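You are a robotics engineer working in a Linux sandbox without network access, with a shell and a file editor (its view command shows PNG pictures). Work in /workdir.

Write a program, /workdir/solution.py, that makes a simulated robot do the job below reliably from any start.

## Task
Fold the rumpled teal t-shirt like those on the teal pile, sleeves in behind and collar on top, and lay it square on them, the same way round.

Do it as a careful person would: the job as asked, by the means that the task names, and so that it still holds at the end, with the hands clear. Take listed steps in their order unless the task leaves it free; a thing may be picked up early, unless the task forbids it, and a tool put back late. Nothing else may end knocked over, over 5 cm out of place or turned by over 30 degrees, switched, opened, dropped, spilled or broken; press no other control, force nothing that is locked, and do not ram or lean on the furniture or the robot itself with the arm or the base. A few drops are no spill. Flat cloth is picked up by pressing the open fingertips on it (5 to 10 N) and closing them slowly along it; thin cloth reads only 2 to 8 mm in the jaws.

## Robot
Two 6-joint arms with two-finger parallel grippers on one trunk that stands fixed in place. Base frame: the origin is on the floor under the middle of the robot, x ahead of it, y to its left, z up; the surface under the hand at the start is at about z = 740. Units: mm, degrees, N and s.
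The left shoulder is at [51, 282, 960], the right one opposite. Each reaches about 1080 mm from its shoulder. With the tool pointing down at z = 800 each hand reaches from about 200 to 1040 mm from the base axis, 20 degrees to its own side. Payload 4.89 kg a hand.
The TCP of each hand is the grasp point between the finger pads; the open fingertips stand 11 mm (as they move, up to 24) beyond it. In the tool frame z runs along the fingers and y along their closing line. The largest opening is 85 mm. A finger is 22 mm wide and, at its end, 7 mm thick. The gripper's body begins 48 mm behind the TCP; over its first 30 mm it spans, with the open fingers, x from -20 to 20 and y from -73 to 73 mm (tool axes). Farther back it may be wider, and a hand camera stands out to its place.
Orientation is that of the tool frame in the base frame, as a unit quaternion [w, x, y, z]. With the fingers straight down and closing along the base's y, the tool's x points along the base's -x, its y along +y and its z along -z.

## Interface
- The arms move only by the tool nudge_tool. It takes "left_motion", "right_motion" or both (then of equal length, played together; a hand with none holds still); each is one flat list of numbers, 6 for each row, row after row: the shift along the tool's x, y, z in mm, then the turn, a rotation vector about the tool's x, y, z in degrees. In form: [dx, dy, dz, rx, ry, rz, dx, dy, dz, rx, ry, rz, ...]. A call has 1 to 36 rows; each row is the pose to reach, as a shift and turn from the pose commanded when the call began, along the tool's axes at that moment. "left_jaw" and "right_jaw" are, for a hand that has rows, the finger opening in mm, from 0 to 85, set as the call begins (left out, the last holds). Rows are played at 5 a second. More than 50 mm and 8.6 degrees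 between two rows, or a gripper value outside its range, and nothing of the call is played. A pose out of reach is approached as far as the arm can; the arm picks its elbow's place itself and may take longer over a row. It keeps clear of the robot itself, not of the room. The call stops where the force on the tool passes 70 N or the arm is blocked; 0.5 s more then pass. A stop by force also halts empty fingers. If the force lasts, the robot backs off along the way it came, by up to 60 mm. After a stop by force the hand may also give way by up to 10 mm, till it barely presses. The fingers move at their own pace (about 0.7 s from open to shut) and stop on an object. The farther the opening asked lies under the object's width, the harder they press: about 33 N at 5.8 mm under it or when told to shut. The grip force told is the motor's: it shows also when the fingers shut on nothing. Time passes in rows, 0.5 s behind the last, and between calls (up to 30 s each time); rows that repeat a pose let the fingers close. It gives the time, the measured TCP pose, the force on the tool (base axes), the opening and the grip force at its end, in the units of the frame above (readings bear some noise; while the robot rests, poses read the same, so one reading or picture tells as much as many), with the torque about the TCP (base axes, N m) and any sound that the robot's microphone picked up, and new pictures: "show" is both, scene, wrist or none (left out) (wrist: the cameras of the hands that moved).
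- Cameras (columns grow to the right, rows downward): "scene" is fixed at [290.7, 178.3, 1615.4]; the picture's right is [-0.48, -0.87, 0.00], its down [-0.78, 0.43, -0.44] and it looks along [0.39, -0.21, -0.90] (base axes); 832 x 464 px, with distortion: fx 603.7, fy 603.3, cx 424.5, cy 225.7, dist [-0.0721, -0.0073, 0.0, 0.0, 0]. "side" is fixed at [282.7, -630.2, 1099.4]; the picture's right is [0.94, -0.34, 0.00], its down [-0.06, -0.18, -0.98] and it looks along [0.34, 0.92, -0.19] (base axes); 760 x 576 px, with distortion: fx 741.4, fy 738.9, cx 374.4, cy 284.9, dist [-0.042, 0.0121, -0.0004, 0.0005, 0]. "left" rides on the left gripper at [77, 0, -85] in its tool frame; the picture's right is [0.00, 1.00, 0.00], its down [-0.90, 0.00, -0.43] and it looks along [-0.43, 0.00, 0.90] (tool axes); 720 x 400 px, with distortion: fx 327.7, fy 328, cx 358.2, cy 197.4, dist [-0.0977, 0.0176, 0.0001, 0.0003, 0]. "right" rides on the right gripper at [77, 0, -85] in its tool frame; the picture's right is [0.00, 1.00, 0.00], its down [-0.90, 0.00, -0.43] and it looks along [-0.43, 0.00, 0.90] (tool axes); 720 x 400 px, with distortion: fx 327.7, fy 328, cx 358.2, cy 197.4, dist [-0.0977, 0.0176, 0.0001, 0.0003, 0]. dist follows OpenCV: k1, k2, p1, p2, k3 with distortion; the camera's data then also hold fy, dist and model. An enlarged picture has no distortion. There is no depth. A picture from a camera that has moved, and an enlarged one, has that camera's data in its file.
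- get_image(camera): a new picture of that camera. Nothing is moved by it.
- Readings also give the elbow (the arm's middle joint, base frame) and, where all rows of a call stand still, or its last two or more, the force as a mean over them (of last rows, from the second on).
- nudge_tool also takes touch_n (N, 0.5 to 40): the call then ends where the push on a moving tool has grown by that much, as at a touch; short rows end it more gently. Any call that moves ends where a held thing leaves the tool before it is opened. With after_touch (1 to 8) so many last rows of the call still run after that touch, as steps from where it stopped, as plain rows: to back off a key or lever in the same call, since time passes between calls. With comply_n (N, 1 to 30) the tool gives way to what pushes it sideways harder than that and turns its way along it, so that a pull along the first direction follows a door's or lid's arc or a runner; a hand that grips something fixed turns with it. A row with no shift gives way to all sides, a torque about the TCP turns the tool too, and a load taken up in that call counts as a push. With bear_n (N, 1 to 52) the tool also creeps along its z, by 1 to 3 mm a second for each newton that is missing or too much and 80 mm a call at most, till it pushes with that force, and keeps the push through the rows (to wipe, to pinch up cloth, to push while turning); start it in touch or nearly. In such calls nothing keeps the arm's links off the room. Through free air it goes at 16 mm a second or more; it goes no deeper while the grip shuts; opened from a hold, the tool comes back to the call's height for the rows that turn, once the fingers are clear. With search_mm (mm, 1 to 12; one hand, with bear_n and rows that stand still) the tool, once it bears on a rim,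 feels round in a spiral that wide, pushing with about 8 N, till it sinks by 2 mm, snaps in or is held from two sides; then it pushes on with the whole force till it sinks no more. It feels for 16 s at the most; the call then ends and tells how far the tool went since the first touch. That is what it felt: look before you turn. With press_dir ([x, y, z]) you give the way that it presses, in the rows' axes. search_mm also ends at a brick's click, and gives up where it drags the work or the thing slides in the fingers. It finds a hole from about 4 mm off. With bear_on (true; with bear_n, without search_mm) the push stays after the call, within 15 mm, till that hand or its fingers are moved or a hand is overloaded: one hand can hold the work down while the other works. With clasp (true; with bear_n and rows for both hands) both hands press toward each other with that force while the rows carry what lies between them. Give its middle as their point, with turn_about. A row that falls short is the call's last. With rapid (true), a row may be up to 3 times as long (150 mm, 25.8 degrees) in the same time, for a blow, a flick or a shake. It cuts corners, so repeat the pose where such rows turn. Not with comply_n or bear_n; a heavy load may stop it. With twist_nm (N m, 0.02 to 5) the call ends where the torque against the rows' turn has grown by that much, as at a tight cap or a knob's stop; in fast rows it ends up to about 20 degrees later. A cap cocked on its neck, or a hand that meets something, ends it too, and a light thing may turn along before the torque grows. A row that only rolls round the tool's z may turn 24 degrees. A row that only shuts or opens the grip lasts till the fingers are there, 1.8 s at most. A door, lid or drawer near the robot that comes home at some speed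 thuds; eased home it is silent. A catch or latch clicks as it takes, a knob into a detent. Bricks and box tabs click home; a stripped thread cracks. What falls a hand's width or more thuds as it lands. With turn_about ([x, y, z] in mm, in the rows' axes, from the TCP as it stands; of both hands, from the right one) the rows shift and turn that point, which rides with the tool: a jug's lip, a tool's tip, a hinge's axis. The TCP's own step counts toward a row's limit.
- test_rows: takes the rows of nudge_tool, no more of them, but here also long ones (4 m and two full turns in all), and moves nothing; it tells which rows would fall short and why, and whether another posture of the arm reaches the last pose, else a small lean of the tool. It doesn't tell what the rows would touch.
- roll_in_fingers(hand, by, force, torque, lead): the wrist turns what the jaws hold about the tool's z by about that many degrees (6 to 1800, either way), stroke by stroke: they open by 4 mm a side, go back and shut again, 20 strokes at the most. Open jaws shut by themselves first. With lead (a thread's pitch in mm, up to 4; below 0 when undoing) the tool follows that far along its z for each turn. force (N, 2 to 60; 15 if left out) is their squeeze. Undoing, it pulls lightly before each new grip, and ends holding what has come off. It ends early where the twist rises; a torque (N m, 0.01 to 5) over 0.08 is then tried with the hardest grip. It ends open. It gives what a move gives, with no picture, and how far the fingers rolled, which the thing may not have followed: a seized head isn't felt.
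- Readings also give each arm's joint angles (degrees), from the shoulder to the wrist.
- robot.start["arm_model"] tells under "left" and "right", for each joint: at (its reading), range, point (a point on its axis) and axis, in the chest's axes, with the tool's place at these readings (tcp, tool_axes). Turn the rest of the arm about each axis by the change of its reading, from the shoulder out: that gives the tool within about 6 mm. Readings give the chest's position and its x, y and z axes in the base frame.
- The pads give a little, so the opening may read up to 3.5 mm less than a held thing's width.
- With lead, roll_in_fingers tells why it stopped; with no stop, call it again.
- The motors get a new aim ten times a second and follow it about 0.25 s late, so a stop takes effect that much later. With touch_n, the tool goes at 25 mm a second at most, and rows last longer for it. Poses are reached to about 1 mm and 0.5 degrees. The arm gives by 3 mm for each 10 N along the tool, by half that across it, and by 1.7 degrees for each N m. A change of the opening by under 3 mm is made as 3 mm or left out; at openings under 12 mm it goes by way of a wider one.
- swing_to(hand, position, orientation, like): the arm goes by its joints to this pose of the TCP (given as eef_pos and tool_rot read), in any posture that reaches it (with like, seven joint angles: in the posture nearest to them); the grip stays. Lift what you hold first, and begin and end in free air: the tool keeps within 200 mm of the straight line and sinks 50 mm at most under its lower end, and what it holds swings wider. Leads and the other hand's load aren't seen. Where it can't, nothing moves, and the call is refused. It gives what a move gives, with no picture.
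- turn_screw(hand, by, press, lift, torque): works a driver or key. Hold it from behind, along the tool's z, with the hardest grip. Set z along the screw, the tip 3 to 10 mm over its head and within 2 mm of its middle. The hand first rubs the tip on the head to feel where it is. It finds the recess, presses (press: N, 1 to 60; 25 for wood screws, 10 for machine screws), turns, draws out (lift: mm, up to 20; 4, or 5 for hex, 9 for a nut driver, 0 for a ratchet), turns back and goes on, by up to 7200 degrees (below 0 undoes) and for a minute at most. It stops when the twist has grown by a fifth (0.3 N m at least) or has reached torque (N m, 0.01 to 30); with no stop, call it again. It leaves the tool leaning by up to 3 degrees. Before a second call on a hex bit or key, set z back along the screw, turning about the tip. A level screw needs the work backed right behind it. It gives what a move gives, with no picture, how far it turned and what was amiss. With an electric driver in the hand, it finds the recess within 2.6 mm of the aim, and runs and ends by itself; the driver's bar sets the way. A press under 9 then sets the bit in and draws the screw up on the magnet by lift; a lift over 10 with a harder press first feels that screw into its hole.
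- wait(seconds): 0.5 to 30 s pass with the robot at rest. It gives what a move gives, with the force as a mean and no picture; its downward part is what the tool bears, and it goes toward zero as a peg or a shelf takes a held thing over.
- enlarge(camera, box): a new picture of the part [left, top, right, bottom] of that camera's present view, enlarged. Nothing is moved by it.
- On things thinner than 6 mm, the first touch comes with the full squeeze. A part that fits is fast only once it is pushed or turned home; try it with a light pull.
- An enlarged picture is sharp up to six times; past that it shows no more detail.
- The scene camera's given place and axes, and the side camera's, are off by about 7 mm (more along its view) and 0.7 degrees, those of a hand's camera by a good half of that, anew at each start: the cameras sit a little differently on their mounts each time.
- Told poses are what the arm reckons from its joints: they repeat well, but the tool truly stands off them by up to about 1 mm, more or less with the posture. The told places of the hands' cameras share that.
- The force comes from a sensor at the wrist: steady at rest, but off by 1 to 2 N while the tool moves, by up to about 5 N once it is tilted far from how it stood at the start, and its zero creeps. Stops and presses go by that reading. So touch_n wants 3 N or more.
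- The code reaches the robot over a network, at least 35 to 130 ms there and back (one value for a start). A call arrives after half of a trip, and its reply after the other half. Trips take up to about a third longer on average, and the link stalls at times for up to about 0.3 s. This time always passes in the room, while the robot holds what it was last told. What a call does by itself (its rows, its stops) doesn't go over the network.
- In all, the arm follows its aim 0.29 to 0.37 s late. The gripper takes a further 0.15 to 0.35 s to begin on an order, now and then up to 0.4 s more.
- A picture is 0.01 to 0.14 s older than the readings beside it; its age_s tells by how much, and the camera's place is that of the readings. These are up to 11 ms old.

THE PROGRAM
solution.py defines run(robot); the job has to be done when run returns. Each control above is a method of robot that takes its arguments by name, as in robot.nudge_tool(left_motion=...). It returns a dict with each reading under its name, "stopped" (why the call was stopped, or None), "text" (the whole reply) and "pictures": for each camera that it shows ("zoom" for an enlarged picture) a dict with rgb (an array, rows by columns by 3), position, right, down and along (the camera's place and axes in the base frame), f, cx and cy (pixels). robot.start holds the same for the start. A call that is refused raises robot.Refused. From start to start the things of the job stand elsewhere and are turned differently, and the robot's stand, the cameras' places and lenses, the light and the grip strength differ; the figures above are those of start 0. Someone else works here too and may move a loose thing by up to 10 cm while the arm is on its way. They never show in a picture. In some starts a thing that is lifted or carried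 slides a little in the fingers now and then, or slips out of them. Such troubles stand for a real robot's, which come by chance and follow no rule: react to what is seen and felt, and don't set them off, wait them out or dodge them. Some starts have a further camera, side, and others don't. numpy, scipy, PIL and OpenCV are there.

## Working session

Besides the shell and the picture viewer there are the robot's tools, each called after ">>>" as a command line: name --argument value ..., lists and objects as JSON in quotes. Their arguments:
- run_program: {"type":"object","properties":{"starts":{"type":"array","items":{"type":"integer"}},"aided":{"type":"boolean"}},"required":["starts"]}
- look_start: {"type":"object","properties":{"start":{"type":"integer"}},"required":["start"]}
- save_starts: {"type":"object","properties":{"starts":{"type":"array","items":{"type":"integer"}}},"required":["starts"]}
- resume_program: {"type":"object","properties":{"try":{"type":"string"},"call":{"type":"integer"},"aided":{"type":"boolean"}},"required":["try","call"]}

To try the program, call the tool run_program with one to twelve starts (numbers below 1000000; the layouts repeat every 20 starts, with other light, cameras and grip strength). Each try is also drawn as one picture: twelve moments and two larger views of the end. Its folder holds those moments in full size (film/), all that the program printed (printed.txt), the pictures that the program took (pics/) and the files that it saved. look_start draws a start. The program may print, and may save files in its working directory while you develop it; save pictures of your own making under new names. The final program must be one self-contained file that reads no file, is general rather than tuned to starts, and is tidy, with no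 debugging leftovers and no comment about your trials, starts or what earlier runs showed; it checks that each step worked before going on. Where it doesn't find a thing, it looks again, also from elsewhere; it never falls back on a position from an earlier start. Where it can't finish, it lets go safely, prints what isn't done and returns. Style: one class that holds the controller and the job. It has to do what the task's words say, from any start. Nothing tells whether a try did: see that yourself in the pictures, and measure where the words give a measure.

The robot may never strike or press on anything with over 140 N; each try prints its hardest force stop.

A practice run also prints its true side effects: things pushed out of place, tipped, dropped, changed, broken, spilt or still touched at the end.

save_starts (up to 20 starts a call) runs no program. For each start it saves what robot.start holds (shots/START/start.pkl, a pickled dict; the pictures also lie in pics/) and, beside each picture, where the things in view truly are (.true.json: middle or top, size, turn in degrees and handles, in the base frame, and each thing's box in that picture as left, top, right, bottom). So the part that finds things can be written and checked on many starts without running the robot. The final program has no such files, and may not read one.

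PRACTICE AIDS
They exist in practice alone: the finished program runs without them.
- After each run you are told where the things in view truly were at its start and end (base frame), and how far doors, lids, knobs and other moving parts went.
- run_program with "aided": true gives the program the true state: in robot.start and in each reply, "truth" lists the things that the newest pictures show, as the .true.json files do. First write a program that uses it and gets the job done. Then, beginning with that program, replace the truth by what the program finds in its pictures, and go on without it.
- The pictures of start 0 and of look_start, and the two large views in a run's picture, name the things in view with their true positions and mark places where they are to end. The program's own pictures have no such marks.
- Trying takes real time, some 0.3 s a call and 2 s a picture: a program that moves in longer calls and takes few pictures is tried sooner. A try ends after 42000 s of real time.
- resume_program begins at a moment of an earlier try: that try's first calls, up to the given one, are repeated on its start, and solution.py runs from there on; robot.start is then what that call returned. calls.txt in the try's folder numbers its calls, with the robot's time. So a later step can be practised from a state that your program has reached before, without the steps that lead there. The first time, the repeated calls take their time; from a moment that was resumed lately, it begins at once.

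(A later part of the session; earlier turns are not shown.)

```bash
cd /workdir; sed -n 1,420p dev/core.py
```

```text
"""Folds a rumpled t-shirt like those on a pile and lays it on them.

The hands go from corner to corner of the shirt, stretching it and laying it out, until
its shoulders lie flat. It is folded in half by the shoulders, lifted along one side fold
and laid on the pile so that both sides turn in behind.

Places on the table are complex numbers, x + iy in the base frame, and headings are
unit complex numbers. Heights count from the table top. A hand's stop is a tuple
(place, height, facing, lean): its camera looks along facing, its jaws close across
that, and its fingers lean from the plumb line toward lean by abs(lean) degrees.
"""
import cv2
import numpy as np
from scipy import ndimage
from scipy.spatial.transform import Rotation

HANDS = ('left', 'right')
SIDE = {'left': 1, 'right': -1}
OTHER = {'left': 'right', 'right': 'left'}

# The arms.
ROW_TIME = 0.2
TOOL_LENGTH, WRIST_OFFSET, WRIST_LINK = 242, 134, 100
STRETCH_LIMIT = 792
ROLL_LIMIT = 160
FINGERS_DOWN = Rotation.from_euler('y', 180, degrees=True)
PINCH_FORCE = 8
GIVE = 0.3                      # mm for each newton along the tool

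# The pictures.
PIXEL = 2                       # mm, in views from above
CAMERA = (77, 0, -85)           # in the tool frame
FINGER_ROW = 234                # the fingers fill a hand's picture below this row
VIEW_MIDDLE = 13                # degrees from the tool's axis to the middle of the rest

# The shirt; its shoulder line is given as (across, along) from the print's lettering.
SHOULDER_LINE = ((0, 249), (72, 260), (100, 243), (130, 232), (238, 190))
COLLAR, HEM = 260, -434         # along, from the lettering
SHOULDER_GRIP = (120, 196)      # least and greatest distance from the middle line
HEM_SPAN = 560                  # grips that lie nearer together may be those of the hem
OPENING = 40

# The way on which one hand trails the shirt, as (distance along the heading, height).
TRAIL = ((-620, 830), (0, 330))
# The ways on which two hands lay it out, from where its lower end comes to lie.
LAY = ((-70, 560), (250, 280), (360, 150))
LONG_LAY = ((-130, 720), (320, 330), (400, 150))


def unit(vector):
    return np.exp(1j * np.angle(vector))


def turn(degrees):
    return np.exp(1j * np.radians(degrees))


def tool_axes(yaw, lean):
    """The orientation of a hand that is turned by yaw degrees and then leant."""
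    return (Rotation.from_rotvec(np.stack([lean.imag, -lean.real, 0 * yaw], -1), degrees=True)
            * Rotation.from_rotvec(np.stack([0 * yaw, 0 * yaw, yaw], -1), degrees=True) * FINGERS_DOWN)


def toward(direction, wanted):
    """A direction or its opposite, whichever lies nearer to the one wanted."""
    return direction if (wanted / direction).real >= 0 else -direction


def rectangle(back, front, half_width):
    """Points round a rectangle that lies along the real axis."""
    return np.array([along + 1j * across for along in np.linspace(back, front, 4)
                     for across in np.linspace(-half_width, half_width, 4)])


def grid(origin, heading, half_length, half_width):
    """The places of a view's pixels; its rows follow each other along the heading."""
    along = np.arange(-half_length, half_length + 1, PIXEL)
    across = np.arange(-half_width, half_width + 1, PIXEL)
    return origin + heading * (along[:, None] + 1j * across)


def disc(diameter):
    size = 2 * int(diameter / PIXEL / 2) + 1
    return cv2.getStructuringElement(cv2.MORPH_ELLIPSE, (size, size))


def morph(mask, operation, diameter):
    return cv2.morphologyEx(mask.astype(np.uint8), operation, disc(diameter)) > 0


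def patches(mask, least_area):
    """The connected parts of a mask, the largest first."""
    labels, _ = ndimage.label(mask)
    areas = np.bincount(labels.ravel())[1:] * PIXEL ** 2
    return [labels == index + 1 for index in np.argsort(-areas) if areas[index] >= least_area]


class ShirtFolder:
    """The controller of both arms, and the job."""

    def __init__(self, robot):
        self.robot = robot
        self.reading = robot.start
        self.shoulder = {hand: complex(*robot.start['arm_model'][hand]['point'][0][:2]) for hand in HANDS}
        self.shoulder_z = robot.start['chest position'][2]
        self.table = 740.0
        self.pile = None
        self.pile_top = 40.0
        self.floor_plan = grid(700, 1, 600, 1100)
        self.clearance = None
        self.work_side = None
        self.work_middle = 0j
        self.eye = None
        self.eye_error = 0
        self.grips = []
        self.crosswise = False
        self.shirt = None

    # ------------------------------------------------------------------ arms

    def stop_of(self, hand):
        """The stop at which a hand stands."""
        x, y, z = self.reading[hand + '_eef_pos']
        axes = self.axes_of(hand)
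        fingers = axes.apply([0, 0, 1])
        lean = np.degrees(np.arccos(np.clip(-fingers[2], -1, 1))) * unit(complex(*fingers[:2]))
        upright = Rotation.from_rotvec([-lean.imag, lean.real, 0], degrees=True) * axes
        return complex(x, y), z - self.table, complex(*upright.apply([-1, 0, 0])[:2]), lean

    def axes_of(self, hand):
        return Rotation.from_quat(np.roll(self.reading[hand + '_tool_rot'], -1))

    def stretch(self, hand, place, height, lean):
        """How far from its shoulder the forearm has to end."""
        tilt = np.radians(abs(lean))
        level, down = np.sin(tilt) * unit(lean), np.cos(tilt)
        wrist = place - TOOL_LENGTH * level - self.shoulder[hand]
        rise = self.table + height + TOOL_LENGTH * down - self.shoulder_z
        out = np.sqrt(np.maximum(abs(wrist) ** 2 - WRIST_OFFSET ** 2, 1))
        ahead = (level / unit(wrist / (out - 1j * SIDE[hand] * WRIST_OFFSET))).real
        link = WRIST_LINK / np.hypot(ahead, down)
        return np.hypot(out - link * down, rise - link * ahead)

    def outward(self, hand, place):
        return unit(place - self.shoulder[hand])

    def trace(self, hand, stops, at):
        """Positions and orientations along stops; the hand leans outward where it must."""
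        keys = []
        for place, height, facing, lean in stops:
            outward = self.outward(hand, place)
            roll = np.clip(np.angle(facing / outward, deg=True), -ROLL_LIMIT, ROLL_LIMIT)
            keys.append((place, height, np.angle(outward, deg=True) + roll, lean))
        place, height, yaw, lean = (np.interp(at, np.arange(len(keys)), column) for column in zip(*keys))
        leans = lean[:, None] + np.arange(100) * self.outward(hand, place)[:, None]
        stretch = self.stretch(hand, place[:, None], height[:, None], leans)
        lean = leans[np.arange(len(at)), np.maximum(stretch, STRETCH_LIMIT).argmin(1)]
        return np.c_[place.real, place.imag, self.table + height], tool_axes(yaw, lean)

    def send(self, rows, jaws=None, **options):
        """Plays rows. A lost grip or a blocked arm is a RuntimeError."""
        for hand, motion in rows.items():
            options[hand + '_motion'] = np.round(motion, 2).ravel().tolist()
        for hand, opening in (jaws or {}).items():
            options[hand + '_jaw'] = opening
        self.reading = self.robot.nudge_tool(**options)
        if self.reading['stopped'] and 'touch_n' not in options:
            raise RuntimeError(self.reading['stopped'])
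        return self.reading.get('pictures')

    def move(self, *stages, speed=550, ramp=0.0, rest=0, **options):
        """Takes the hands through stages, each a dict of stops, and returns any pictures."""
        stops = {hand: [self.stop_of(hand)] for hand in HANDS if any(hand in stage for stage in stages)}
        for stage in stages:
            for hand, way in stops.items():
                way.append(stage.get(hand, way[-1]))
        fine = np.linspace(0, len(stages), 16 * len(stages) + 1)
        seconds = np.full(len(fine) - 1, 1e-4)
        for hand, way in stops.items():
            positions, axes = self.trace(hand, way, fine)
            turned = np.degrees((axes[:-1].inv() * axes[1:]).magnitude())
            seconds = np.max([seconds, np.linalg.norm(np.diff(positions, axis=0), axis=1) / speed, turned / 90], 0)
        clock = np.r_[0, np.cumsum(seconds)]
        pace = np.ones(int(np.ceil(clock[-1] / ROW_TIME)))
        pace = np.convolve(pace, np.ones(1 + round(ramp / ROW_TIME)))
        at = np.interp(np.cumsum(np.r_[pace, np.zeros(rest)]) / pace.sum() * clock[-1], clock, fine)
        for first in range(0, len(at), 36):
            rows = {}
            for hand, way in stops.items():
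                positions, axes = self.trace(hand, way, at[first:first + 36])
                undo = self.axes_of(hand).inv()
                rows[hand] = np.c_[undo.apply(positions - self.reading[hand + '_eef_pos']),
                                   (undo * axes).as_rotvec(degrees=True)]
            pictures = self.send(rows, rapid=True, **options)
        for hand, way in stops.items():
            place, height = self.stop_of(hand)[:2]
            if np.hypot(abs(place - way[-1][0]), height - way[-1][1]) > 35:
                raise RuntimeError(f'the {hand} hand fell short')
        return pictures

    def shift(self, shifts, stay=0, **options):
        """Shifts hands by (across the table, up) from where they were told to be."""
        rows = {}
        for hand, (level, up) in shifts.items():
            row = np.r_[self.axes_of(hand).inv().apply([level.real, level.imag, up]), 0, 0, 0]
            rows[hand] = [row] * (1 + stay)
        return self.send(rows, **options)

    def push(self, hand):
        return self.reading[hand + '_contact_force'][2]

    def parking(self, hand):
        aside = max(360, SIDE[hand] * self.work_middle.imag + 400)
        return complex(390, SIDE[hand] * aside), 420, 1, 0

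    def nearer_hand(self, place):
        return min(HANDS, key=lambda hand: abs(place - self.shoulder[hand]))

    def feel_height(self, place, guess):
        """The height of a surface, by a light touch of the shut fingers."""
        hand = self.nearer_hand(place)
        facing = self.outward(hand, place)
        self.move({hand: (place, 200, facing, 0), OTHER[hand]: self.parking(OTHER[hand])},
                  {hand: (place, guess + 65, facing, 0)}, jaws={hand: 0})
        down = self.axes_of(hand).inv().apply([0, 0, -4])
        self.send({hand: [np.r_[down * step, 0, 0, 0] for step in range(1, 20)]}, touch_n=4)
        if not self.reading['stopped']:
            raise RuntimeError('no surface was felt where one was seen')
        _, height, _, lean = self.stop_of(hand)
        self.move({hand: (place, 200, facing, 0)})
        return height - self.tip_depth(0, lean)

    @staticmethod
    def tip_depth(opening, lean):
        """How far the fingertips end below the grasp point."""
        tilt = np.radians(abs(lean))
        return np.interp(opening, (20, 40, 60, 85), (24, 22.6, 18.8, 11)) * np.cos(tilt) + 11 * np.sin(tilt)

    def pinch_stop(self, hand, place, facing, opening, level):
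        """The stop with both fingertips on a level, which leans only about their line."""
        outward = self.outward(hand, place)
        for facing in (facing, unit(toward(facing, outward) + outward), outward):
            leans = np.arange(0, 36, 2) * toward(facing, outward)
            fits = self.stretch(hand, place, level + 25, leans) < STRETCH_LIMIT - 4
            if fits.any():
                lean = leans[fits.argmax()]
                return place, level + self.tip_depth(opening, lean), facing, lean
        raise RuntimeError('the shirt lies out of reach')

    def pinch(self, grips, opening=OPENING, level=0):
        """Presses open fingertips on the cloth at each (place, facing) and shuts them."""
        stops = {hand: self.pinch_stop(hand, *grip, opening, level) for hand, grip in grips.items()}
        self.move({hand: (place, height + 70, facing, lean) for hand, (place, height, facing, lean) in stops.items()},
                  jaws=dict.fromkeys(stops, opening))
        unloaded = {hand: self.push(hand) for hand in stops}
        self.move(stops, speed=200, ramp=0.2)
        for _ in range(3):
            missing = {hand: PINCH_FORCE - (self.push(hand) - unloaded[hand]) for hand in stops}
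            shifts = {hand: (0, -GIVE * lack) for hand, lack in missing.items() if not -8 < lack < 3.5}
            if not shifts:
                break
            self.shift(shifts)
        shifts = dict.fromkeys(stops, (0, 0))
        if len(stops) == 2:
            # Jaws that shut along the line between the hands would stretch the cloth.
            for hand, (place, _, facing, _) in stops.items():
                inward = unit(stops[OTHER[hand]][0] - place)
                if abs((inward / facing).imag) > 0.7:
                    shifts[hand] = (inward * opening * 0.3, 0)
        self.shift(shifts, stay=int(any(level for level, _ in shifts.values())), jaws=dict.fromkeys(stops, 0))
        self.grips = [hand for hand in self.grips if hand not in stops] + list(stops)

    def holders(self):
        """The hands that hold cloth, the older grip first."""
        return [hand for hand in self.grips if self.reading[hand + '_grip_width'] > 0.3]

    def check_grip(self, *hands):
        for hand in hands:
            if hand not in self.holders():
                raise RuntimeError(f'the {hand} hand holds no cloth')

    def release(self, *hands, opening=45):
        """Opens the jaws and draws the fingers back along their own length."""
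        self.grips = [hand for hand in self.grips if hand not in hands]
        self.send({hand: [[0] * 6, [0, 0, -25, 0, 0, 0], [0, 0, -70, 0, 0, 0]] for hand in hands},
                  jaws=dict.fromkeys(hands, opening))

    def hoist(self, goal, via=0.5):
        """Stages that lift two hands to their goal, turning the line between them."""
        start = {hand: self.stop_of(hand) for hand in HANDS}
        middles, spans, angles = [], [], []
        for stops in (start, goal):
            line = stops['left'][0] - stops['right'][0]
            middles.append(stops['right'][0] + line / 2)
            spans.append(np.hypot(abs(line), stops['left'][1] - stops['right'][1]))
            angles.append(np.angle(line / 1j, deg=True))
        stages = []
        for part in np.linspace(0, 1, 9)[1:]:
            risen = min(1, part / via * (2 - part / via)) if part < via else 1
            moved = part ** 2 * (3 - 2 * part)
            middle, span, angle = (pair[0] + (pair[1] - pair[0]) * moved for pair in (middles, spans, angles))
            heights = {hand: start[hand][1] + (goal[hand][1] - start[hand][1]) * risen for hand in HANDS}
            half = np.sqrt(span ** 2 - (heights['left'] - heights['right']) ** 2) / 2
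            stage = {}
            for hand in HANDS:
                rolls = [np.angle(stops[hand][2] / self.outward(hand, stops[hand][0]), deg=True) for stops in (start, goal)]
                place = middle + SIDE[hand] * half * 1j * turn(angle)
                facing = self.outward(hand, place) * turn(rolls[0] + (rolls[1] - rolls[0]) * moved)
                stage[hand] = (place, heights[hand], facing, start[hand][3] + (goal[hand][3] - start[hand][3]) * moved)
            stages.append(stage)
        return stages

    def held_span(self):
        return np.linalg.norm(np.subtract(self.reading['left_eef_pos'], self.reading['right_eef_pos']))

    def tension(self):
        """How hard the cloth draws the hands together."""
        line = np.subtract(self.reading['left_eef_pos'], self.reading['right_eef_pos']) / self.held_span()
        return np.subtract(self.reading['right_contact_force'], self.reading['left_contact_force']) @ line / 2

    def distance(self, hand, place, height):
        return np.hypot(abs(place - self.shoulder[hand]), self.table + height - self.shoulder_z)

    def overreach(self, hand, place, height):
        """By how much a place is too far for a hand, or too near the robot."""
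        radius = abs(place - self.shoulder[hand])
        far = self.distance(hand, place, height) - 1010 if height else radius - 890
        return np.maximum(np.maximum(far, 0), 330 - np.minimum(radius, place.real))

    # ---------------------------------------------------------------- seeing

    def vantage(self, hand, target, height, facing=None):
        """The stop from which a hand's camera, at that height, sees a target most steeply."""
        outward = self.outward(hand, target)
        facing = outward if facing is None else facing
        for lean in np.arange(0, 43, 3) * outward:
            axes = tool_axes(np.angle(facing, deg=True), lean)
            sight = axes.apply([-np.tan(np.radians(VIEW_MIDDLE)), 0, 1])
            x, y, above = sight * height / sight[2] - axes.apply(CAMERA)
            stop = target + complex(x, y), above, facing, lean
            if self.stretch(hand, stop[0], above, lean) < STRETCH_LIMIT:
                break
        return stop

    def look(self, target, facing=None, height=620):
        """A picture from above, by the hand nearest the pile, with both hands empty."""
        stop = self.vantage(self.eye, target, height, facing)
        self.move({self.eye: stop, OTHER[self.eye]: self.parking(OTHER[self.eye])}, rest=2)
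        picture = dict(self.robot.get_image(camera=self.eye)['pictures'][self.eye])
        error = self.eye_error * stop[2]
        picture['position'] = np.subtract(picture['position'], [error.real, error.imag, 0])
        return [picture]

    def top_view(self, pictures, places, height):
        """The colours at places of a level plane, from the steepest picture; black if unseen."""
        view = np.zeros(places.shape + (3,), np.float32)
        steepest = np.zeros(places.shape, np.float32)
        for picture in pictures:
            rays = (np.dstack([places.real, places.imag, np.full(places.shape, self.table + height)])
                    - picture['position']).astype(np.float32)
            depth = np.maximum(rays @ np.float32(picture['along']), 1)
            x, y = rays @ np.float32(picture['right']) / depth, rays @ np.float32(picture['down']) / depth
            square = np.minimum(x * x + y * y, 3)
            lens = 1 + picture['dist'][0] * square + picture['dist'][1] * square ** 2
            column = picture['f'] * x * lens + picture['cx']
            row = picture['fy'] * y * lens + picture['cy']
            steepness = -rays[..., 2] / np.linalg.norm(rays, axis=2)
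            better = ((column > 1) & (column < picture['rgb'].shape[1] - 2) & (row > 1) & (row < FINGER_ROW)
                      & (steepness > steepest))
            colours = cv2.GaussianBlur(picture['rgb'], (0, 0), 0.7)
            view[better] = cv2.remap(colours, np.float32(column), np.float32(row), cv2.INTER_LINEAR)[better]
            steepest[better] = steepness[better]
        return view

    @staticmethod
    def cloth_and_ink(view):
        """Where a view shows teal cloth, and how strongly that is printed on."""
        red, green, blue = np.moveaxis(view + 4, 2, 0)
        teal = morph((green > 1.3 * red) & (blue > 1.2 * red) & (blue < 1.13 * green), cv2.MORPH_OPEN, 4)
        if not teal.any():
            return teal, np.zeros(teal.shape, np.float32)
        cloth = morph(teal, cv2.MORPH_CLOSE, 16)
        holes = ndimage.binary_fill_holes(cloth) & ~cloth
        cloth |= holes & ~morph(morph(holes, cv2.MORPH_OPEN, 28), cv2.MORPH_DILATE, 12)
        ink = (red - np.median(red[teal] / green[teal]) * green) / np.median(green[teal])
        return cloth, np.float32(np.clip((ink - 0.15) / 0.4, 0, 1) * morph(cloth, cv2.MORPH_ERODE, 12))

    def on_pile(self, places, margin):
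        local = (places - self.pile['middle']) / self.pile['heading']
        return ((abs(local.real) < self.pile['length'] / 2 + margin)
                & (abs(local.imag) < self.pile['width'] / 2 + margin))

    def see_shirt(self, pictures, places):
        """The masks of the loose shirt, of its print, and of places where it could lie unseen."""
        view = self.top_view(pictures, places, 4)
        cloth, ink = self.cloth_and_ink(view)
        hidden = self.on_pile(places, 15) | ~view.any(2)
        found = patches(morph(cloth & ~hidden, cv2.MORPH_OPEN, 8), 1500)
        if not found:
            raise RuntimeError('the shirt is not where it was looked for')
        return found[0], ink * found[0], hidden

    @staticmethod
    def box(points):
        """Middle, direction, length and width of the least rectangle round points."""
        middle, sides, angle = cv2.minAreaRect(np.float32(np.c_[points.real, points.imag]))
        return complex(*middle), turn(angle if sides[0] > sides[1] else angle + 90), max(sides), min(sides)

    def measure_pile(self, near):
        """Notes the pile's place, size and heading, and the print on it."""
        for _ in range(2):
            pictures = self.look(near, self.pile and self.pile['heading'])
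            places = grid(near, 1, 330, 330)
            cloth, ink = self.cloth_and_ink(self.top_view(pictures, places, self.pile_top - 10))
            found = patches(morph(cloth, cv2.MORPH_OPEN, 8), 40000)
            if not found:
                raise RuntimeError('the pile is not where it was seen')
            cloth = min(found, key=lambda patch: abs(places[patch].mean() - near))
            middle, heading, length, width = self.box(places[cloth])
            settled, near = abs(middle - near) < 20, middle
```

```bash
cd /workdir; sed -n 420,926p dev/core.py
```

```text
            settled, near = abs(middle - near) < 20, middle
            if settled:
                break
        # The print's lines of text lie square to the heading, and its logo toward the collar.
        printed = (ink > 0.3) & cloth
        marks, weights = places[printed] - middle, ink[printed]

        def profile(direction):
            counts = np.histogram((marks / direction).real, np.arange(-200, 201), weights=weights)[0]
            return ndimage.gaussian_filter1d(counts, 1.5)

        heading = max(heading * turn(np.arange(-6, 6.1, 0.25)), key=lambda direction: (profile(direction) ** 2).sum())
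        text = ndimage.gaussian_filter1d(profile(heading), 8).argmax() - 200
        if sum(np.percentile((marks / heading).real, (2, 98))) < 2 * text:
            heading, text = -heading, -text
        local = marks / heading
        across = np.percentile(local.imag[abs(local.real - text) < 15], (1, 99)).mean()
        lettering = middle + heading * complex(text, across)
        stamp = self.cloth_and_ink(self.top_view(pictures, grid(lettering, heading, 140, 140), self.pile_top))[1]
        self.pile = dict(middle=middle, heading=heading, length=length, width=width, lettering=lettering,
                         stamp=stamp * (abs(grid(-40, 1, 140, 140)) < 125))

    def find_pile_again(self):
        """Follows the pile, by its print, if it has been moved."""
        middle, lettering, heading = (self.pile[key] for key in ('middle', 'lettering', 'heading'))
        places = grid(lettering, heading, 200, 200)
        ink = self.cloth_and_ink(self.top_view(self.look(middle, heading), places, self.pile_top))[1]
        seen, turned, score = self.match_print(places, ink)
        if score < 0.6:
            raise RuntimeError('the top of the pile is not seen')
        self.pile.update(middle=seen + (middle - lettering) * turned / heading, lettering=seen, heading=turned)

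    def match_print(self, places, ink, spread=30):
        """Place and heading of the print's lettering in a view, and how well it matches."""
        ink = cv2.GaussianBlur(ink, (0, 0), 1.3)
        stamp = cv2.GaussianBlur(np.float32(self.pile['stamp']), (0, 0), 1.3)
        half = len(stamp) // 2
        padded = np.pad(ink, half)

        def match(angle):
            turned = cv2.warpAffine(stamp, cv2.getRotationMatrix2D((half, half), angle, 1), stamp.shape)
            overlap = cv2.matchTemplate(padded, turned, cv2.TM_CCORR)
            row, column = np.unravel_index(overlap.argmax(), overlap.shape)
            seen = padded[row:row + len(stamp), column:column + len(stamp)]
            return overlap.max() / (np.linalg.norm(turned) * np.linalg.norm(seen) + 1e-6), angle, places[row, column]

        angle = max(map(match, np.arange(-spread, spread + 1, 3.0)))[1]
        score, angle, place = max(map(match, angle + np.arange(-2, 2.1, 0.5)))
        return place, unit(places[1, 0] - places[0, 0]) * turn(angle), score

    def outline(self, pictures, places):
        """The shirt's points, and how blunt it is at each: the share of cloth round the point."""
        cloth, ink, hidden = self.see_shirt(pictures, places)
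        around = np.float32(disc(80))
        share = cv2.filter2D(np.float32(cloth | morph(hidden, cv2.MORPH_DILATE, 8)), -1, around / around.sum())
        printed = cv2.filter2D(ink, -1, around) * PIXEL ** 2 > 60
        return places[cloth], (share + 0.2 * printed)[cloth]

    def find_corner(self, pictures, near, doubt):
        """The sharpest corner of the shirt's outline near a place, and the way into the cloth."""
        points, bluntness = self.outline(pictures, grid(near, 1, 100 + doubt, 100 + doubt))
        too_far = np.min([abs(points - shoulder) for shoulder in self.shoulder.values()], 0) > 1000
        cost = bluntness + 0.05 * (abs(points - near) / doubt) ** 4 + 0.2 * too_far
        if cost.min() > 0.7:
            raise RuntimeError('no corner shows')
        tip = points[cost.argmin()]
        return tip, unit(points[abs(points - tip) < 55].mean() - tip)

    def see_end(self, hand, near, direction, facing):
        """The shirt's points in a view of its end in a direction, and the corner at that end."""
        for _ in range(3):
            pictures = self.move({hand: self.vantage(hand, near, 580, facing)}, rest=1, show='wrist', jaws={hand: OPENING})
            try:
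                points, bluntness = self.outline([pictures[hand]], grid(near, direction, 400, 440))
            except RuntimeError:
                near -= 200 * direction
                continue
            beyond = ((points - near) / direction).real
            if -150 < beyond.max() < 170:
                return points, points[(bluntness - beyond / 300).argmin()]
            near += beyond.max() * direction
        raise RuntimeError('the end of the shirt is not seen')

    @staticmethod
    def find_hem(points, origin, heading):
        """Each hand's corner, if points end near the origin in a broad, straight edge."""
        corners = {hand: points[(points / (heading * turn(135 * SIDE[hand]))).real.argmax()] for hand in HANDS}
        edge = corners['left'] - corners['right']
        bulge = ((points - corners['right']) / unit(edge)).imag.max()
        near = all(((corner - origin) / heading).real < 210 for corner in corners.values())
        return corners if near and 330 < abs(edge) < 560 and bulge < 40 else None

    @staticmethod
    def fit_shoulders(points, origin, heading):
        """Fits the shoulder line to the far edge of points whose middle line runs near the
        one given: the mean misfit, and the place and heading of the lettering."""
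        step = 4
        line = np.interp(abs(np.arange(-200, 201, step)), *np.transpose(SHOULDER_LINE))
        fits = []
        for angle in range(-12, 13):
            local = (points - origin) / (heading * turn(angle))
            edge = np.full(133, -1000.0)
            np.maximum.at(edge, np.clip(np.round(local.imag / step).astype(int) + 66, 0, 132), local.real)
            offsets = np.lib.stride_tricks.sliding_window_view(edge[1:-1], len(line)) - line
            along = np.median(offsets, axis=1)
            misfit = abs(offsets - along[:, None]).mean(1)
            fits.append((misfit.min(), angle, along[misfit.argmin()], (misfit.argmin() - 15) * step))
        misfit, angle, along, across = min(fits)
        return misfit, origin + heading * turn(angle) * complex(along, across), heading * turn(angle)

    # ------------------------------------------------------------- the table

    def survey(self):
        """Finds the pile, the shirt and the free part of the table; returns the shirt's place."""
        start = {hand: self.stop_of(hand)[0] for hand in HANDS}
        pictures = []
        for ahead, lean in ((300, 0), (500, 20), (560, 38)):
            pictures += self.move({hand: (complex(min(ahead, place.real), place.imag), 600, 1, lean)
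                                   for hand, place in start.items()}, rest=2, show='wrist').values()
        places = self.floor_plan
        view = self.top_view(pictures, places, 10)
        found = patches(morph(self.cloth_and_ink(view)[0], cv2.MORPH_OPEN, 30), 20000)[:2]
        if len(found) < 2:
            raise RuntimeError('the shirt and the pile were not both found')
        heap, pile = sorted(found, key=lambda patch: patch.sum() / np.prod(self.box(places[patch])[2:]))
        shirt = places[heap].mean()
        self.eye = self.nearer_hand(places[pile].mean())
        self.measure_pile(places[pile].mean())
        self.map_table(pictures, heap)
        bare = (self.clearance > 60) & ~morph(heap, cv2.MORPH_DILATE, 200)
        self.table += self.feel_height(places[bare][abs(places[bare] - shirt).argmin()], 0)
        self.pile_top = self.feel_height(self.pile['middle'] - 100 * self.pile['heading'], self.pile_top + 20)
        self.adjust_eye()
        return shirt

    def adjust_eye(self):
        """Finds how far the camera's pictures lie off, from two views of the pile's print."""
        self.measure_pile(self.pile['middle'])
        heading = self.pile['heading']
        sideways = -1j * self.work_side * heading
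        places = grid(self.pile['lettering'], heading, 160, 160)
        ink = self.cloth_and_ink(self.top_view(self.look(self.pile['middle'], sideways), places, self.pile_top))[1]
        lettering, _, score = self.match_print(places, ink, spread=3)
        if score > 0.7:
            self.eye_error = (lettering - self.pile['lettering']) / (sideways - heading)
            self.pile['middle'] -= self.eye_error * heading
            self.pile['lettering'] -= self.eye_error * heading

    def map_table(self, pictures, heap):
        """Notes how far each place lies inside the bare table beside the pile."""
        places = self.floor_plan
        contours = []
        for picture in pictures:
            colour = np.log(cv2.GaussianBlur(np.float32(picture['rgb']), (0, 0), 1.2) + 20)
            contours.append(dict(picture, rgb=cv2.morphologyEx(colour, cv2.MORPH_GRADIENT, np.ones((3, 3)))))
        contrast = self.top_view(contours, places, 0).max(2)
        bare = (contrast > 0) & (contrast < 0.07)
        local = (places - self.pile['middle']) / self.pile['heading']
        self.work_side = np.sign(local[heap].mean().imag)
        beside = (local.real < 410) & (local.imag * self.work_side > self.pile['width'] / 2)
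        free = morph((bare | morph(heap, cv2.MORPH_DILATE, 70)) & beside, cv2.MORPH_OPEN, 150)
        free = ndimage.binary_fill_holes(max(patches(free, 0), key=lambda patch: (patch & heap).sum()))
        self.clearance = PIXEL * (ndimage.distance_transform_edt(free) - ndimage.distance_transform_edt(~free))
        self.work_middle = places[self.clearance > 0.9 * self.clearance.max()].mean()

    def plan(self, cloth, reaches, heading, spread):
        """Origin and heading at which points of cloth lie on free table and the hands reach
        their (hand, point, height); height 0 stands for a pinch."""
        corner = self.floor_plan[0, 0]
        origins = self.floor_plan[::8, ::8][self.clearance[::8, ::8] > -40]
        best = (np.inf,)
        for angle in range(-spread, spread + 1, 10):
            direction = heading * turn(angle)
            cells = (origins[:, None] + direction * cloth - corner) / PIXEL
            room = ndimage.map_coordinates(self.clearance, [cells.real, cells.imag], order=0, cval=-200)
            cost = (np.maximum(30 - room, 0) ** 2).mean(1) * 4 - np.minimum(room.min(1), 100) + 3 * abs(angle)
            cost += 0.3 * abs(origins)
            for hand, point, height in reaches:
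                cost += self.overreach(hand, origins + direction * point, height) ** 2
            best = min(best, (cost.min(), angle, cost.argmin()))
        return origins[best[2]], heading * turn(best[1])

    def abreast(self, origin, heading, way, span, sense=1):
        """Stages that take two hands along a way, side by side and within their reach; with
        a sense of -1 the left hand is on the right of the way."""
        facing = heading * sense
        stages = []
        for along, height in way:
            places = {hand: origin + heading * along + 0.5j * SIDE[hand] * facing * span for hand in HANDS}
            back = max(self.distance(hand, place, height) - 1055 for hand, place in places.items())
            stages.append({hand: (place - 1.15 * max(back, 0) * facing, height, facing, 0)
                           for hand, place in places.items()})
        return stages

    # ------------------------------------------------------------- spreading

    def take_corners(self, tips, first_inset=18):
        """Has each hand look closely at its corner and pinch it, till the grips hold."""
        for inset in (first_inset, first_inset + 8, 35):
            pictures = self.move({hand: self.vantage(hand, tip, 340) for hand, tip in tips.items()},
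                                 rest=1, show='wrist', jaws=dict.fromkeys(tips, OPENING))
            grips = {}
            for hand in tips:
                tips[hand], inward = self.find_corner([pictures[hand]], tips[hand], 60)
                grips[hand] = (tips[hand] + inset * inward, toward(inward, self.outward(hand, tips[hand]) - 1j * SIDE[hand]))
            self.pinch(grips)
            tips = {hand: tip for hand, tip in tips.items() if hand not in self.holders()}
            if not tips:
                return
            self.release(*tips)
        raise RuntimeError('a corner was not gripped')

    def take_heap(self):
        """With empty hands, takes the corner that sticks out most from the shirt."""
        places = grid(self.shirt, 1, 500, 500)
        pictures = self.look(self.shirt)
        seen = places[self.see_shirt(pictures, places)[0]].mean()
        if abs(seen - self.shirt) > 60:
            pictures = self.look(seen)
        self.shirt = seen
        tip, _ = self.find_corner(pictures, seen, 400)
        hand = self.first_hand(tip)
        self.move({OTHER[hand]: self.parking(OTHER[hand])})
        self.take_corners({hand: tip}, self.heap_inset)

    heap_inset = 11

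    def first_hand(self, tip):
        far_hand = OTHER[self.eye]
        return far_hand if abs(tip - self.shoulder[far_hand]) < 1040 else self.eye

    def take_second(self, hand, tip):
        """Takes a corner with the free hand; the other gives it room, or lets go."""
        anchor = OTHER[hand]
        place, height, facing, _ = self.stop_of(anchor)
        aside = max(120 - SIDE[anchor] * (place - tip).imag, 0)
        place += 1j * SIDE[anchor] * aside
        if aside > 130 or abs(place - tip) < 250:
            self.release(anchor)
            self.move({anchor: self.parking(anchor)})
        elif aside:
            self.move({anchor: (place, height + aside, facing, 0)})
        self.take_corners({hand: tip})

    def take_tail(self):
        """With one hand holding, trails the shirt over the table and takes its other end."""
        hand, = self.holders()
        free = OTHER[hand]
        (start, high), (_, low) = TRAIL
        tail = low - high - 40
        origin, heading = self.plan(rectangle(tail, -10, 90), [(hand, *stop) for stop in TRAIL] + [(free, tail, 0)],
                                    self.pile['heading'] * turn(45 * SIDE[hand]), 40)
        place, height, facing, _ = self.stop_of(hand)
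        way = [{hand: (origin + heading * along, height, 1, 0)} for along, height in TRAIL]
        self.shirt = origin + heading * start / 2
        self.move({hand: (place, max(height, 300), facing, 0), free: self.parking(free)}, way[0], ramp=0.4, rest=2)
        self.check_grip(hand)
        self.move(way[1], speed=380, ramp=0.2)
        near = origin + heading * tail
        self.take_second(free, self.see_end(free, near, -heading, toward(1j * heading, self.outward(free, near)))[1])
        self.crosswise = True

    def pull_taut(self, stage_at, step):
        """Lifts the shirt with both hands and draws them apart; returns the taut span."""
        span = self.held_span() - 25
        self.move(*self.hoist(stage_at(span)), speed=450, ramp=0.4, rest=1)
        slack = self.tension()
        while span < 780:
            self.check_grip(*HANDS)
            span += step
            self.move(stage_at(span), speed=130)
            if self.tension() - slack > 3:
                return span - min((self.tension() - slack - 3) * 4, step)
        return span

    def lay_out(self):
        """With both hands holding, lays the shirt out and takes the corners at its lower end.
        Where that end is the shoulders, returns the frame of the lettering instead."""
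        older, newer = self.holders()
        crosswise, self.crosswise = self.crosswise, False
        reaches = [(hand, along + 220j * SIDE[hand], height) for hand in HANDS for along, height in (LONG_LAY[-1], (60, 0))]
        origin, heading = self.plan(rectangle(-60, 420, 265), reaches, self.pile['heading'], 30)
        self.shirt = origin + 200 * heading
        start = max(LONG_LAY[0][0], (330 - origin.real) / heading.real)
        span = self.pull_taut(lambda span: self.abreast(origin, heading, [(start, 720)], span)[0], 50)
        by_hem = span < HEM_SPAN and not crosswise
        way = [(max(along, start), height) for along, height in (LONG_LAY if by_hem else LAY)]
        self.move(*self.abreast(origin, heading, way[:-1], span), *self.abreast(origin, heading, way[-1:], min(span, 440)),
                  speed=350, ramp=0.2)
        if by_hem:
            self.release(*HANDS)
            return self.study_end(origin + (start + 60) * heading, heading)
        dropped = self.stop_of(older)[0]
        self.release(older)
        points, tip = self.see_end(older, origin + max(70, start + 120) * heading, -heading, heading)
        hem = None if crosswise else self.find_hem(points, origin, heading)
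        local = (tip - origin) / heading
        if local.real > 230:
            return None
        if hem or local.imag * SIDE[newer] > 60:
            self.release(newer)
            self.take_corners(hem or {newer: tip, older: dropped})
        else:
            self.take_second(older, tip)

    def study_end(self, origin, heading):
        """The lettering's frame if the shoulders lie at the laid end; else takes what lies there."""
        points, face_up, frame = self.measure_shirt(origin + 150 * heading, -heading, heading)
        if frame:
            return points, True, *frame
        hem = self.find_hem(points, origin + 100 * heading, heading)
        if hem:
            return self.take_corners(hem)
        misfit, *frame = self.fit_shoulders(points, origin, -heading)
        if misfit < 12:
            return points, face_up, *frame
        tip = points[(points / heading).real.argmin()]
        return self.take_corners({self.nearer_hand(tip): tip})

    def spread(self):
        """Works on the shirt until its shoulders lie flat; returns the lettering's frame."""
        for _ in range(14):
            try:
                frame = (self.take_heap, self.take_tail, self.lay_out)[len(self.holders())]()
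                if frame:
                    return frame
            except RuntimeError as trouble:
                self.note(trouble)
                self.shirt = self.work_middle
                empty = [hand for hand in HANDS if hand not in self.holders()]
                if empty:
                    self.release(*empty)
        raise RuntimeError('the shirt did not open out')

    # --------------------------------------------------------------- folding

    def measure_shirt(self, near, heading, facing):
        """The shirt's points, and the frame of its lettering if the print lies flat on top."""
        places = grid(near, heading, 300, 400)
        cloth, ink, _ = self.see_shirt(self.look(near, toward(facing, self.outward(self.eye, near))), places)
        *frame, score = self.match_print(places, ink)
        return places[cloth], ink.sum() * PIXEL ** 2 > 400, frame if score > 0.6 else None

    @staticmethod
    def edges(points, across):
        """Where the cloth begins and ends along a line beside the middle line."""
        along = points.real[abs(points.imag - across) < 3]
        if not len(along):
            raise RuntimeError('the shirt does not lie open')
        return along.min(), along.max()

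    def shoulder_grip(self, points, side):
        """A place far out on a shoulder, in the lettering's frame, at which it lies flat."""
        across = np.arange(*SHOULDER_GRIP, 4)
        edge = np.array([points.real[abs(points.imag - side * line) < 3].max(initial=0) for line in across])
        misfit = abs(edge - np.interp(across, *np.transpose(SHOULDER_LINE)))
        best = (misfit - 0.4 * across).argmin()
        if misfit[best] > 60:
            raise RuntimeError('a shoulder does not lie flat')
        return complex(edge[best] - 19, side * across[best])

    def fold_in_half(self, points, face_up, lettering, heading):
        """Lifts the shirt by its shoulders and lays the chest over the hem; returns its frame."""
        grips = {hand: self.shoulder_grip((points - lettering) / heading, -SIDE[hand]) for hand in HANDS}
        self.shoulder_pinch({hand: (lettering + heading * grip, -heading) for hand, grip in grips.items()}, face_up)
        self.check_grip(*HANDS)
        sense = -1 if face_up else 1
        length = self.pile['length'] + 8
        ways = {hand: self.half_fold_way(length, grip.real) for hand, grip in grips.items()}
        reaches = [(hand, along + 190j * sense * SIDE[hand], height) for hand in HANDS for along, height, _ in ways[hand][1:]]
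        reaches += [(hand, point, 0) for hand, point in self.side_grips(length).items()]
        wanted = self.pile['heading'] * turn(-self.work_side * (90 - 35 * sense))
        origin, heading = self.plan(rectangle(-length / 2, length / 2, 225), reaches, wanted, 20)
        self.shirt = origin
        middle = origin - 0.5j * sense * heading * sum(grip.imag for grip in grips.values())

        def stages(span):
            own = {hand: self.abreast(middle, heading, [stop[:2] for stop in way], span, sense) for hand, way in ways.items()}
            return [{hand: (*own[hand][index][hand][:3], self.half_lean(stop[2], face_up) * heading) for hand in HANDS}
                    for index, stop in enumerate(ways['left'])]

        span = self.pull_taut(lambda span: stages(span)[0], 30) - 15
        self.move(*stages(span), speed=250, ramp=0.4)
        self.release(*HANDS)
        return origin, heading

    def shoulder_pinch(self, grips, face_up):
        self.pinch(grips)

    def half_lean(self, lean, face_up):
        return lean if face_up else -lean

    @staticmethod
    def half_fold_way(length, grip):
        """(along, height, lean) for a hand that holds the shirt so far above its lettering."""
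        fold, hang = -length / 2, grip - HEM
        chest = grip - COLLAR + length + 6
        end, hem = fold + chest, fold + hang - chest - 20
        return ((hem + 40, hang + 45, 0), (hem - 90, hang - 40, 0), (fold - 35, chest + 25, 0), (fold - 10, chest - 15, 10),
                (end - 40, 105, 25), (end - 8, 65, 25), (end, 34, 20))

    def side_grips(self, length):
        """Where the hands hold the line of a side fold, in the frame of the half-folded shirt."""
        across = 1j * self.work_side * (self.pile['width'] / 2 - 3)
        ends = (length / 2 - 68 + across, -length / 2 + 28 + across)

        def farthest(hands):
            return max(abs(self.pile['middle'] + self.pile['heading'] * np.conj(end) - self.shoulder[hand])
                       for hand, end in zip(hands, ends))

        return dict(zip(min(HANDS, HANDS[::-1], key=farthest), ends))

    def fold_onto_pile(self, near, heading):
        """Lifts the half-folded shirt along one side fold and lays it on the pile, sides under."""
        self.find_pile_again()
        points, _, frame = self.measure_shirt(near, heading, 1j * heading)
        if not frame:
            raise RuntimeError('the print does not lie flat')
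        lettering, heading = frame
        points = (points - lettering) / heading
        fold = np.median([self.edges(points, across)[0] for across in range(-120, 121, 20)])
        middle = lettering + heading * (fold + COLLAR) / 2
        self.check_half(points, fold, COLLAR)
        grips = self.side_grips(COLLAR - fold)
        self.pinch({hand: (middle + heading * point, heading) for hand, point in grips.items()}, opening=80)
        self.check_grip(*HANDS)
        twists = {hand: self.stop_of(hand)[2] / heading for hand in HANDS}
        stages, short = self.side_stages(grips, twists)
        self.move(*self.hoist(stages[0]), speed=400, ramp=0.6, rest=2)
        self.check_grip(*HANDS)
        self.move(*stages[1:], speed=250, ramp=0.4)
        self.release(*HANDS, opening=35)
        if short:
            self.draw_over(short)

    def check_half(self, points, fold, collar):
        if abs(collar - fold - self.pile['length']) > 25:
            raise RuntimeError('the half fold has the wrong length')

    def side_way(self, half):
        """(across, height, lean of the near hand, lean of the far hand)"""
        return ((-130, 515, -12, 45), (-60, 450, -8, 45), (half - 70, 370, 10, 45), (half - 28, 325, 20, 45),
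                (half - 28, 240, 20, 45), (10, 135, 30, 40), (16 - half, 42, 35, 35))

    def side_stages(self, grips, twists):
        """The stages that lay the side folds, and by how much they stay short of the pile."""
        heading = self.pile['heading']
        away = -1j * self.work_side * heading
        places = {hand: self.pile['middle'] + heading * point.real for hand, point in grips.items()}
        way = np.array(self.side_way(abs(grips['left'].imag)), float) + (0, self.pile_top, 0, 0)
        short = next(short for short in range(0, 1000, 5) if all(
            self.distance(hand, place + away * (way[:, 0] - short), way[:, 1]).max() < 1078 for hand, place in places.items()))
        if short <= 50:
            way[:-1, 0] -= short
            short = 0
        else:
            short += 20
            way[:, 0] -= short
            way[-1, 1] -= self.pile_top
        return [{hand: (place + away * across, height, heading * twists[hand], away * (near if hand == self.eye else far))
                 for hand, place in places.items()} for across, height, near, far in way], short

    def draw_over(self, distance):
        """Draws the folded shirt across the pile by its far side."""
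        hand, heading = self.eye, self.pile['heading']
        away = -1j * self.work_side * heading
        place = self.pile['middle'] + away * (self.pile['width'] / 2 - distance - 25)
        self.move({OTHER[hand]: self.parking(OTHER[hand])})
        self.pinch({hand: (place, heading)}, opening=60, level=self.pile_top + 5)
        self.check_grip(hand)
        height = self.pile_top + 36
        self.move({hand: (place, height, heading, 0)}, {hand: (place + away * distance, height, heading, 25 * away)}, speed=120)
        self.release(hand, opening=35)

    # --------------------------------------------------------------- the job

    def note(self, trouble):
        print('Trying again:', trouble)

    def let_go(self):
        """Lays whatever the hands hold on the free table and opens them."""
        holding = self.holders()
        for hand in HANDS:
            if hand not in holding:
                self.release(hand)
                self.move({hand: self.parking(hand)})
        if holding:
            span = min(self.held_span(), 300) if len(holding) == 2 else 0
            stages = self.abreast(self.work_middle, 1, ((60, 720), (60, 450), (-100, 130)), span)
            self.move(*({hand: stage[hand] for hand in holding} for stage in stages), speed=400, ramp=0.2)
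            self.release(*holding)
            self.shirt = self.work_middle

    def do_job(self):
        self.shirt = self.survey()
        for _ in range(4):
            try:
                self.fold_onto_pile(*self.fold_in_half(*self.spread()))
                self.look(self.pile['middle'], self.pile['heading'])
                return
            except RuntimeError as trouble:
                self.note(trouble)
                self.let_go()


def run(robot):
    ShirtFolder(robot).do_job()
```

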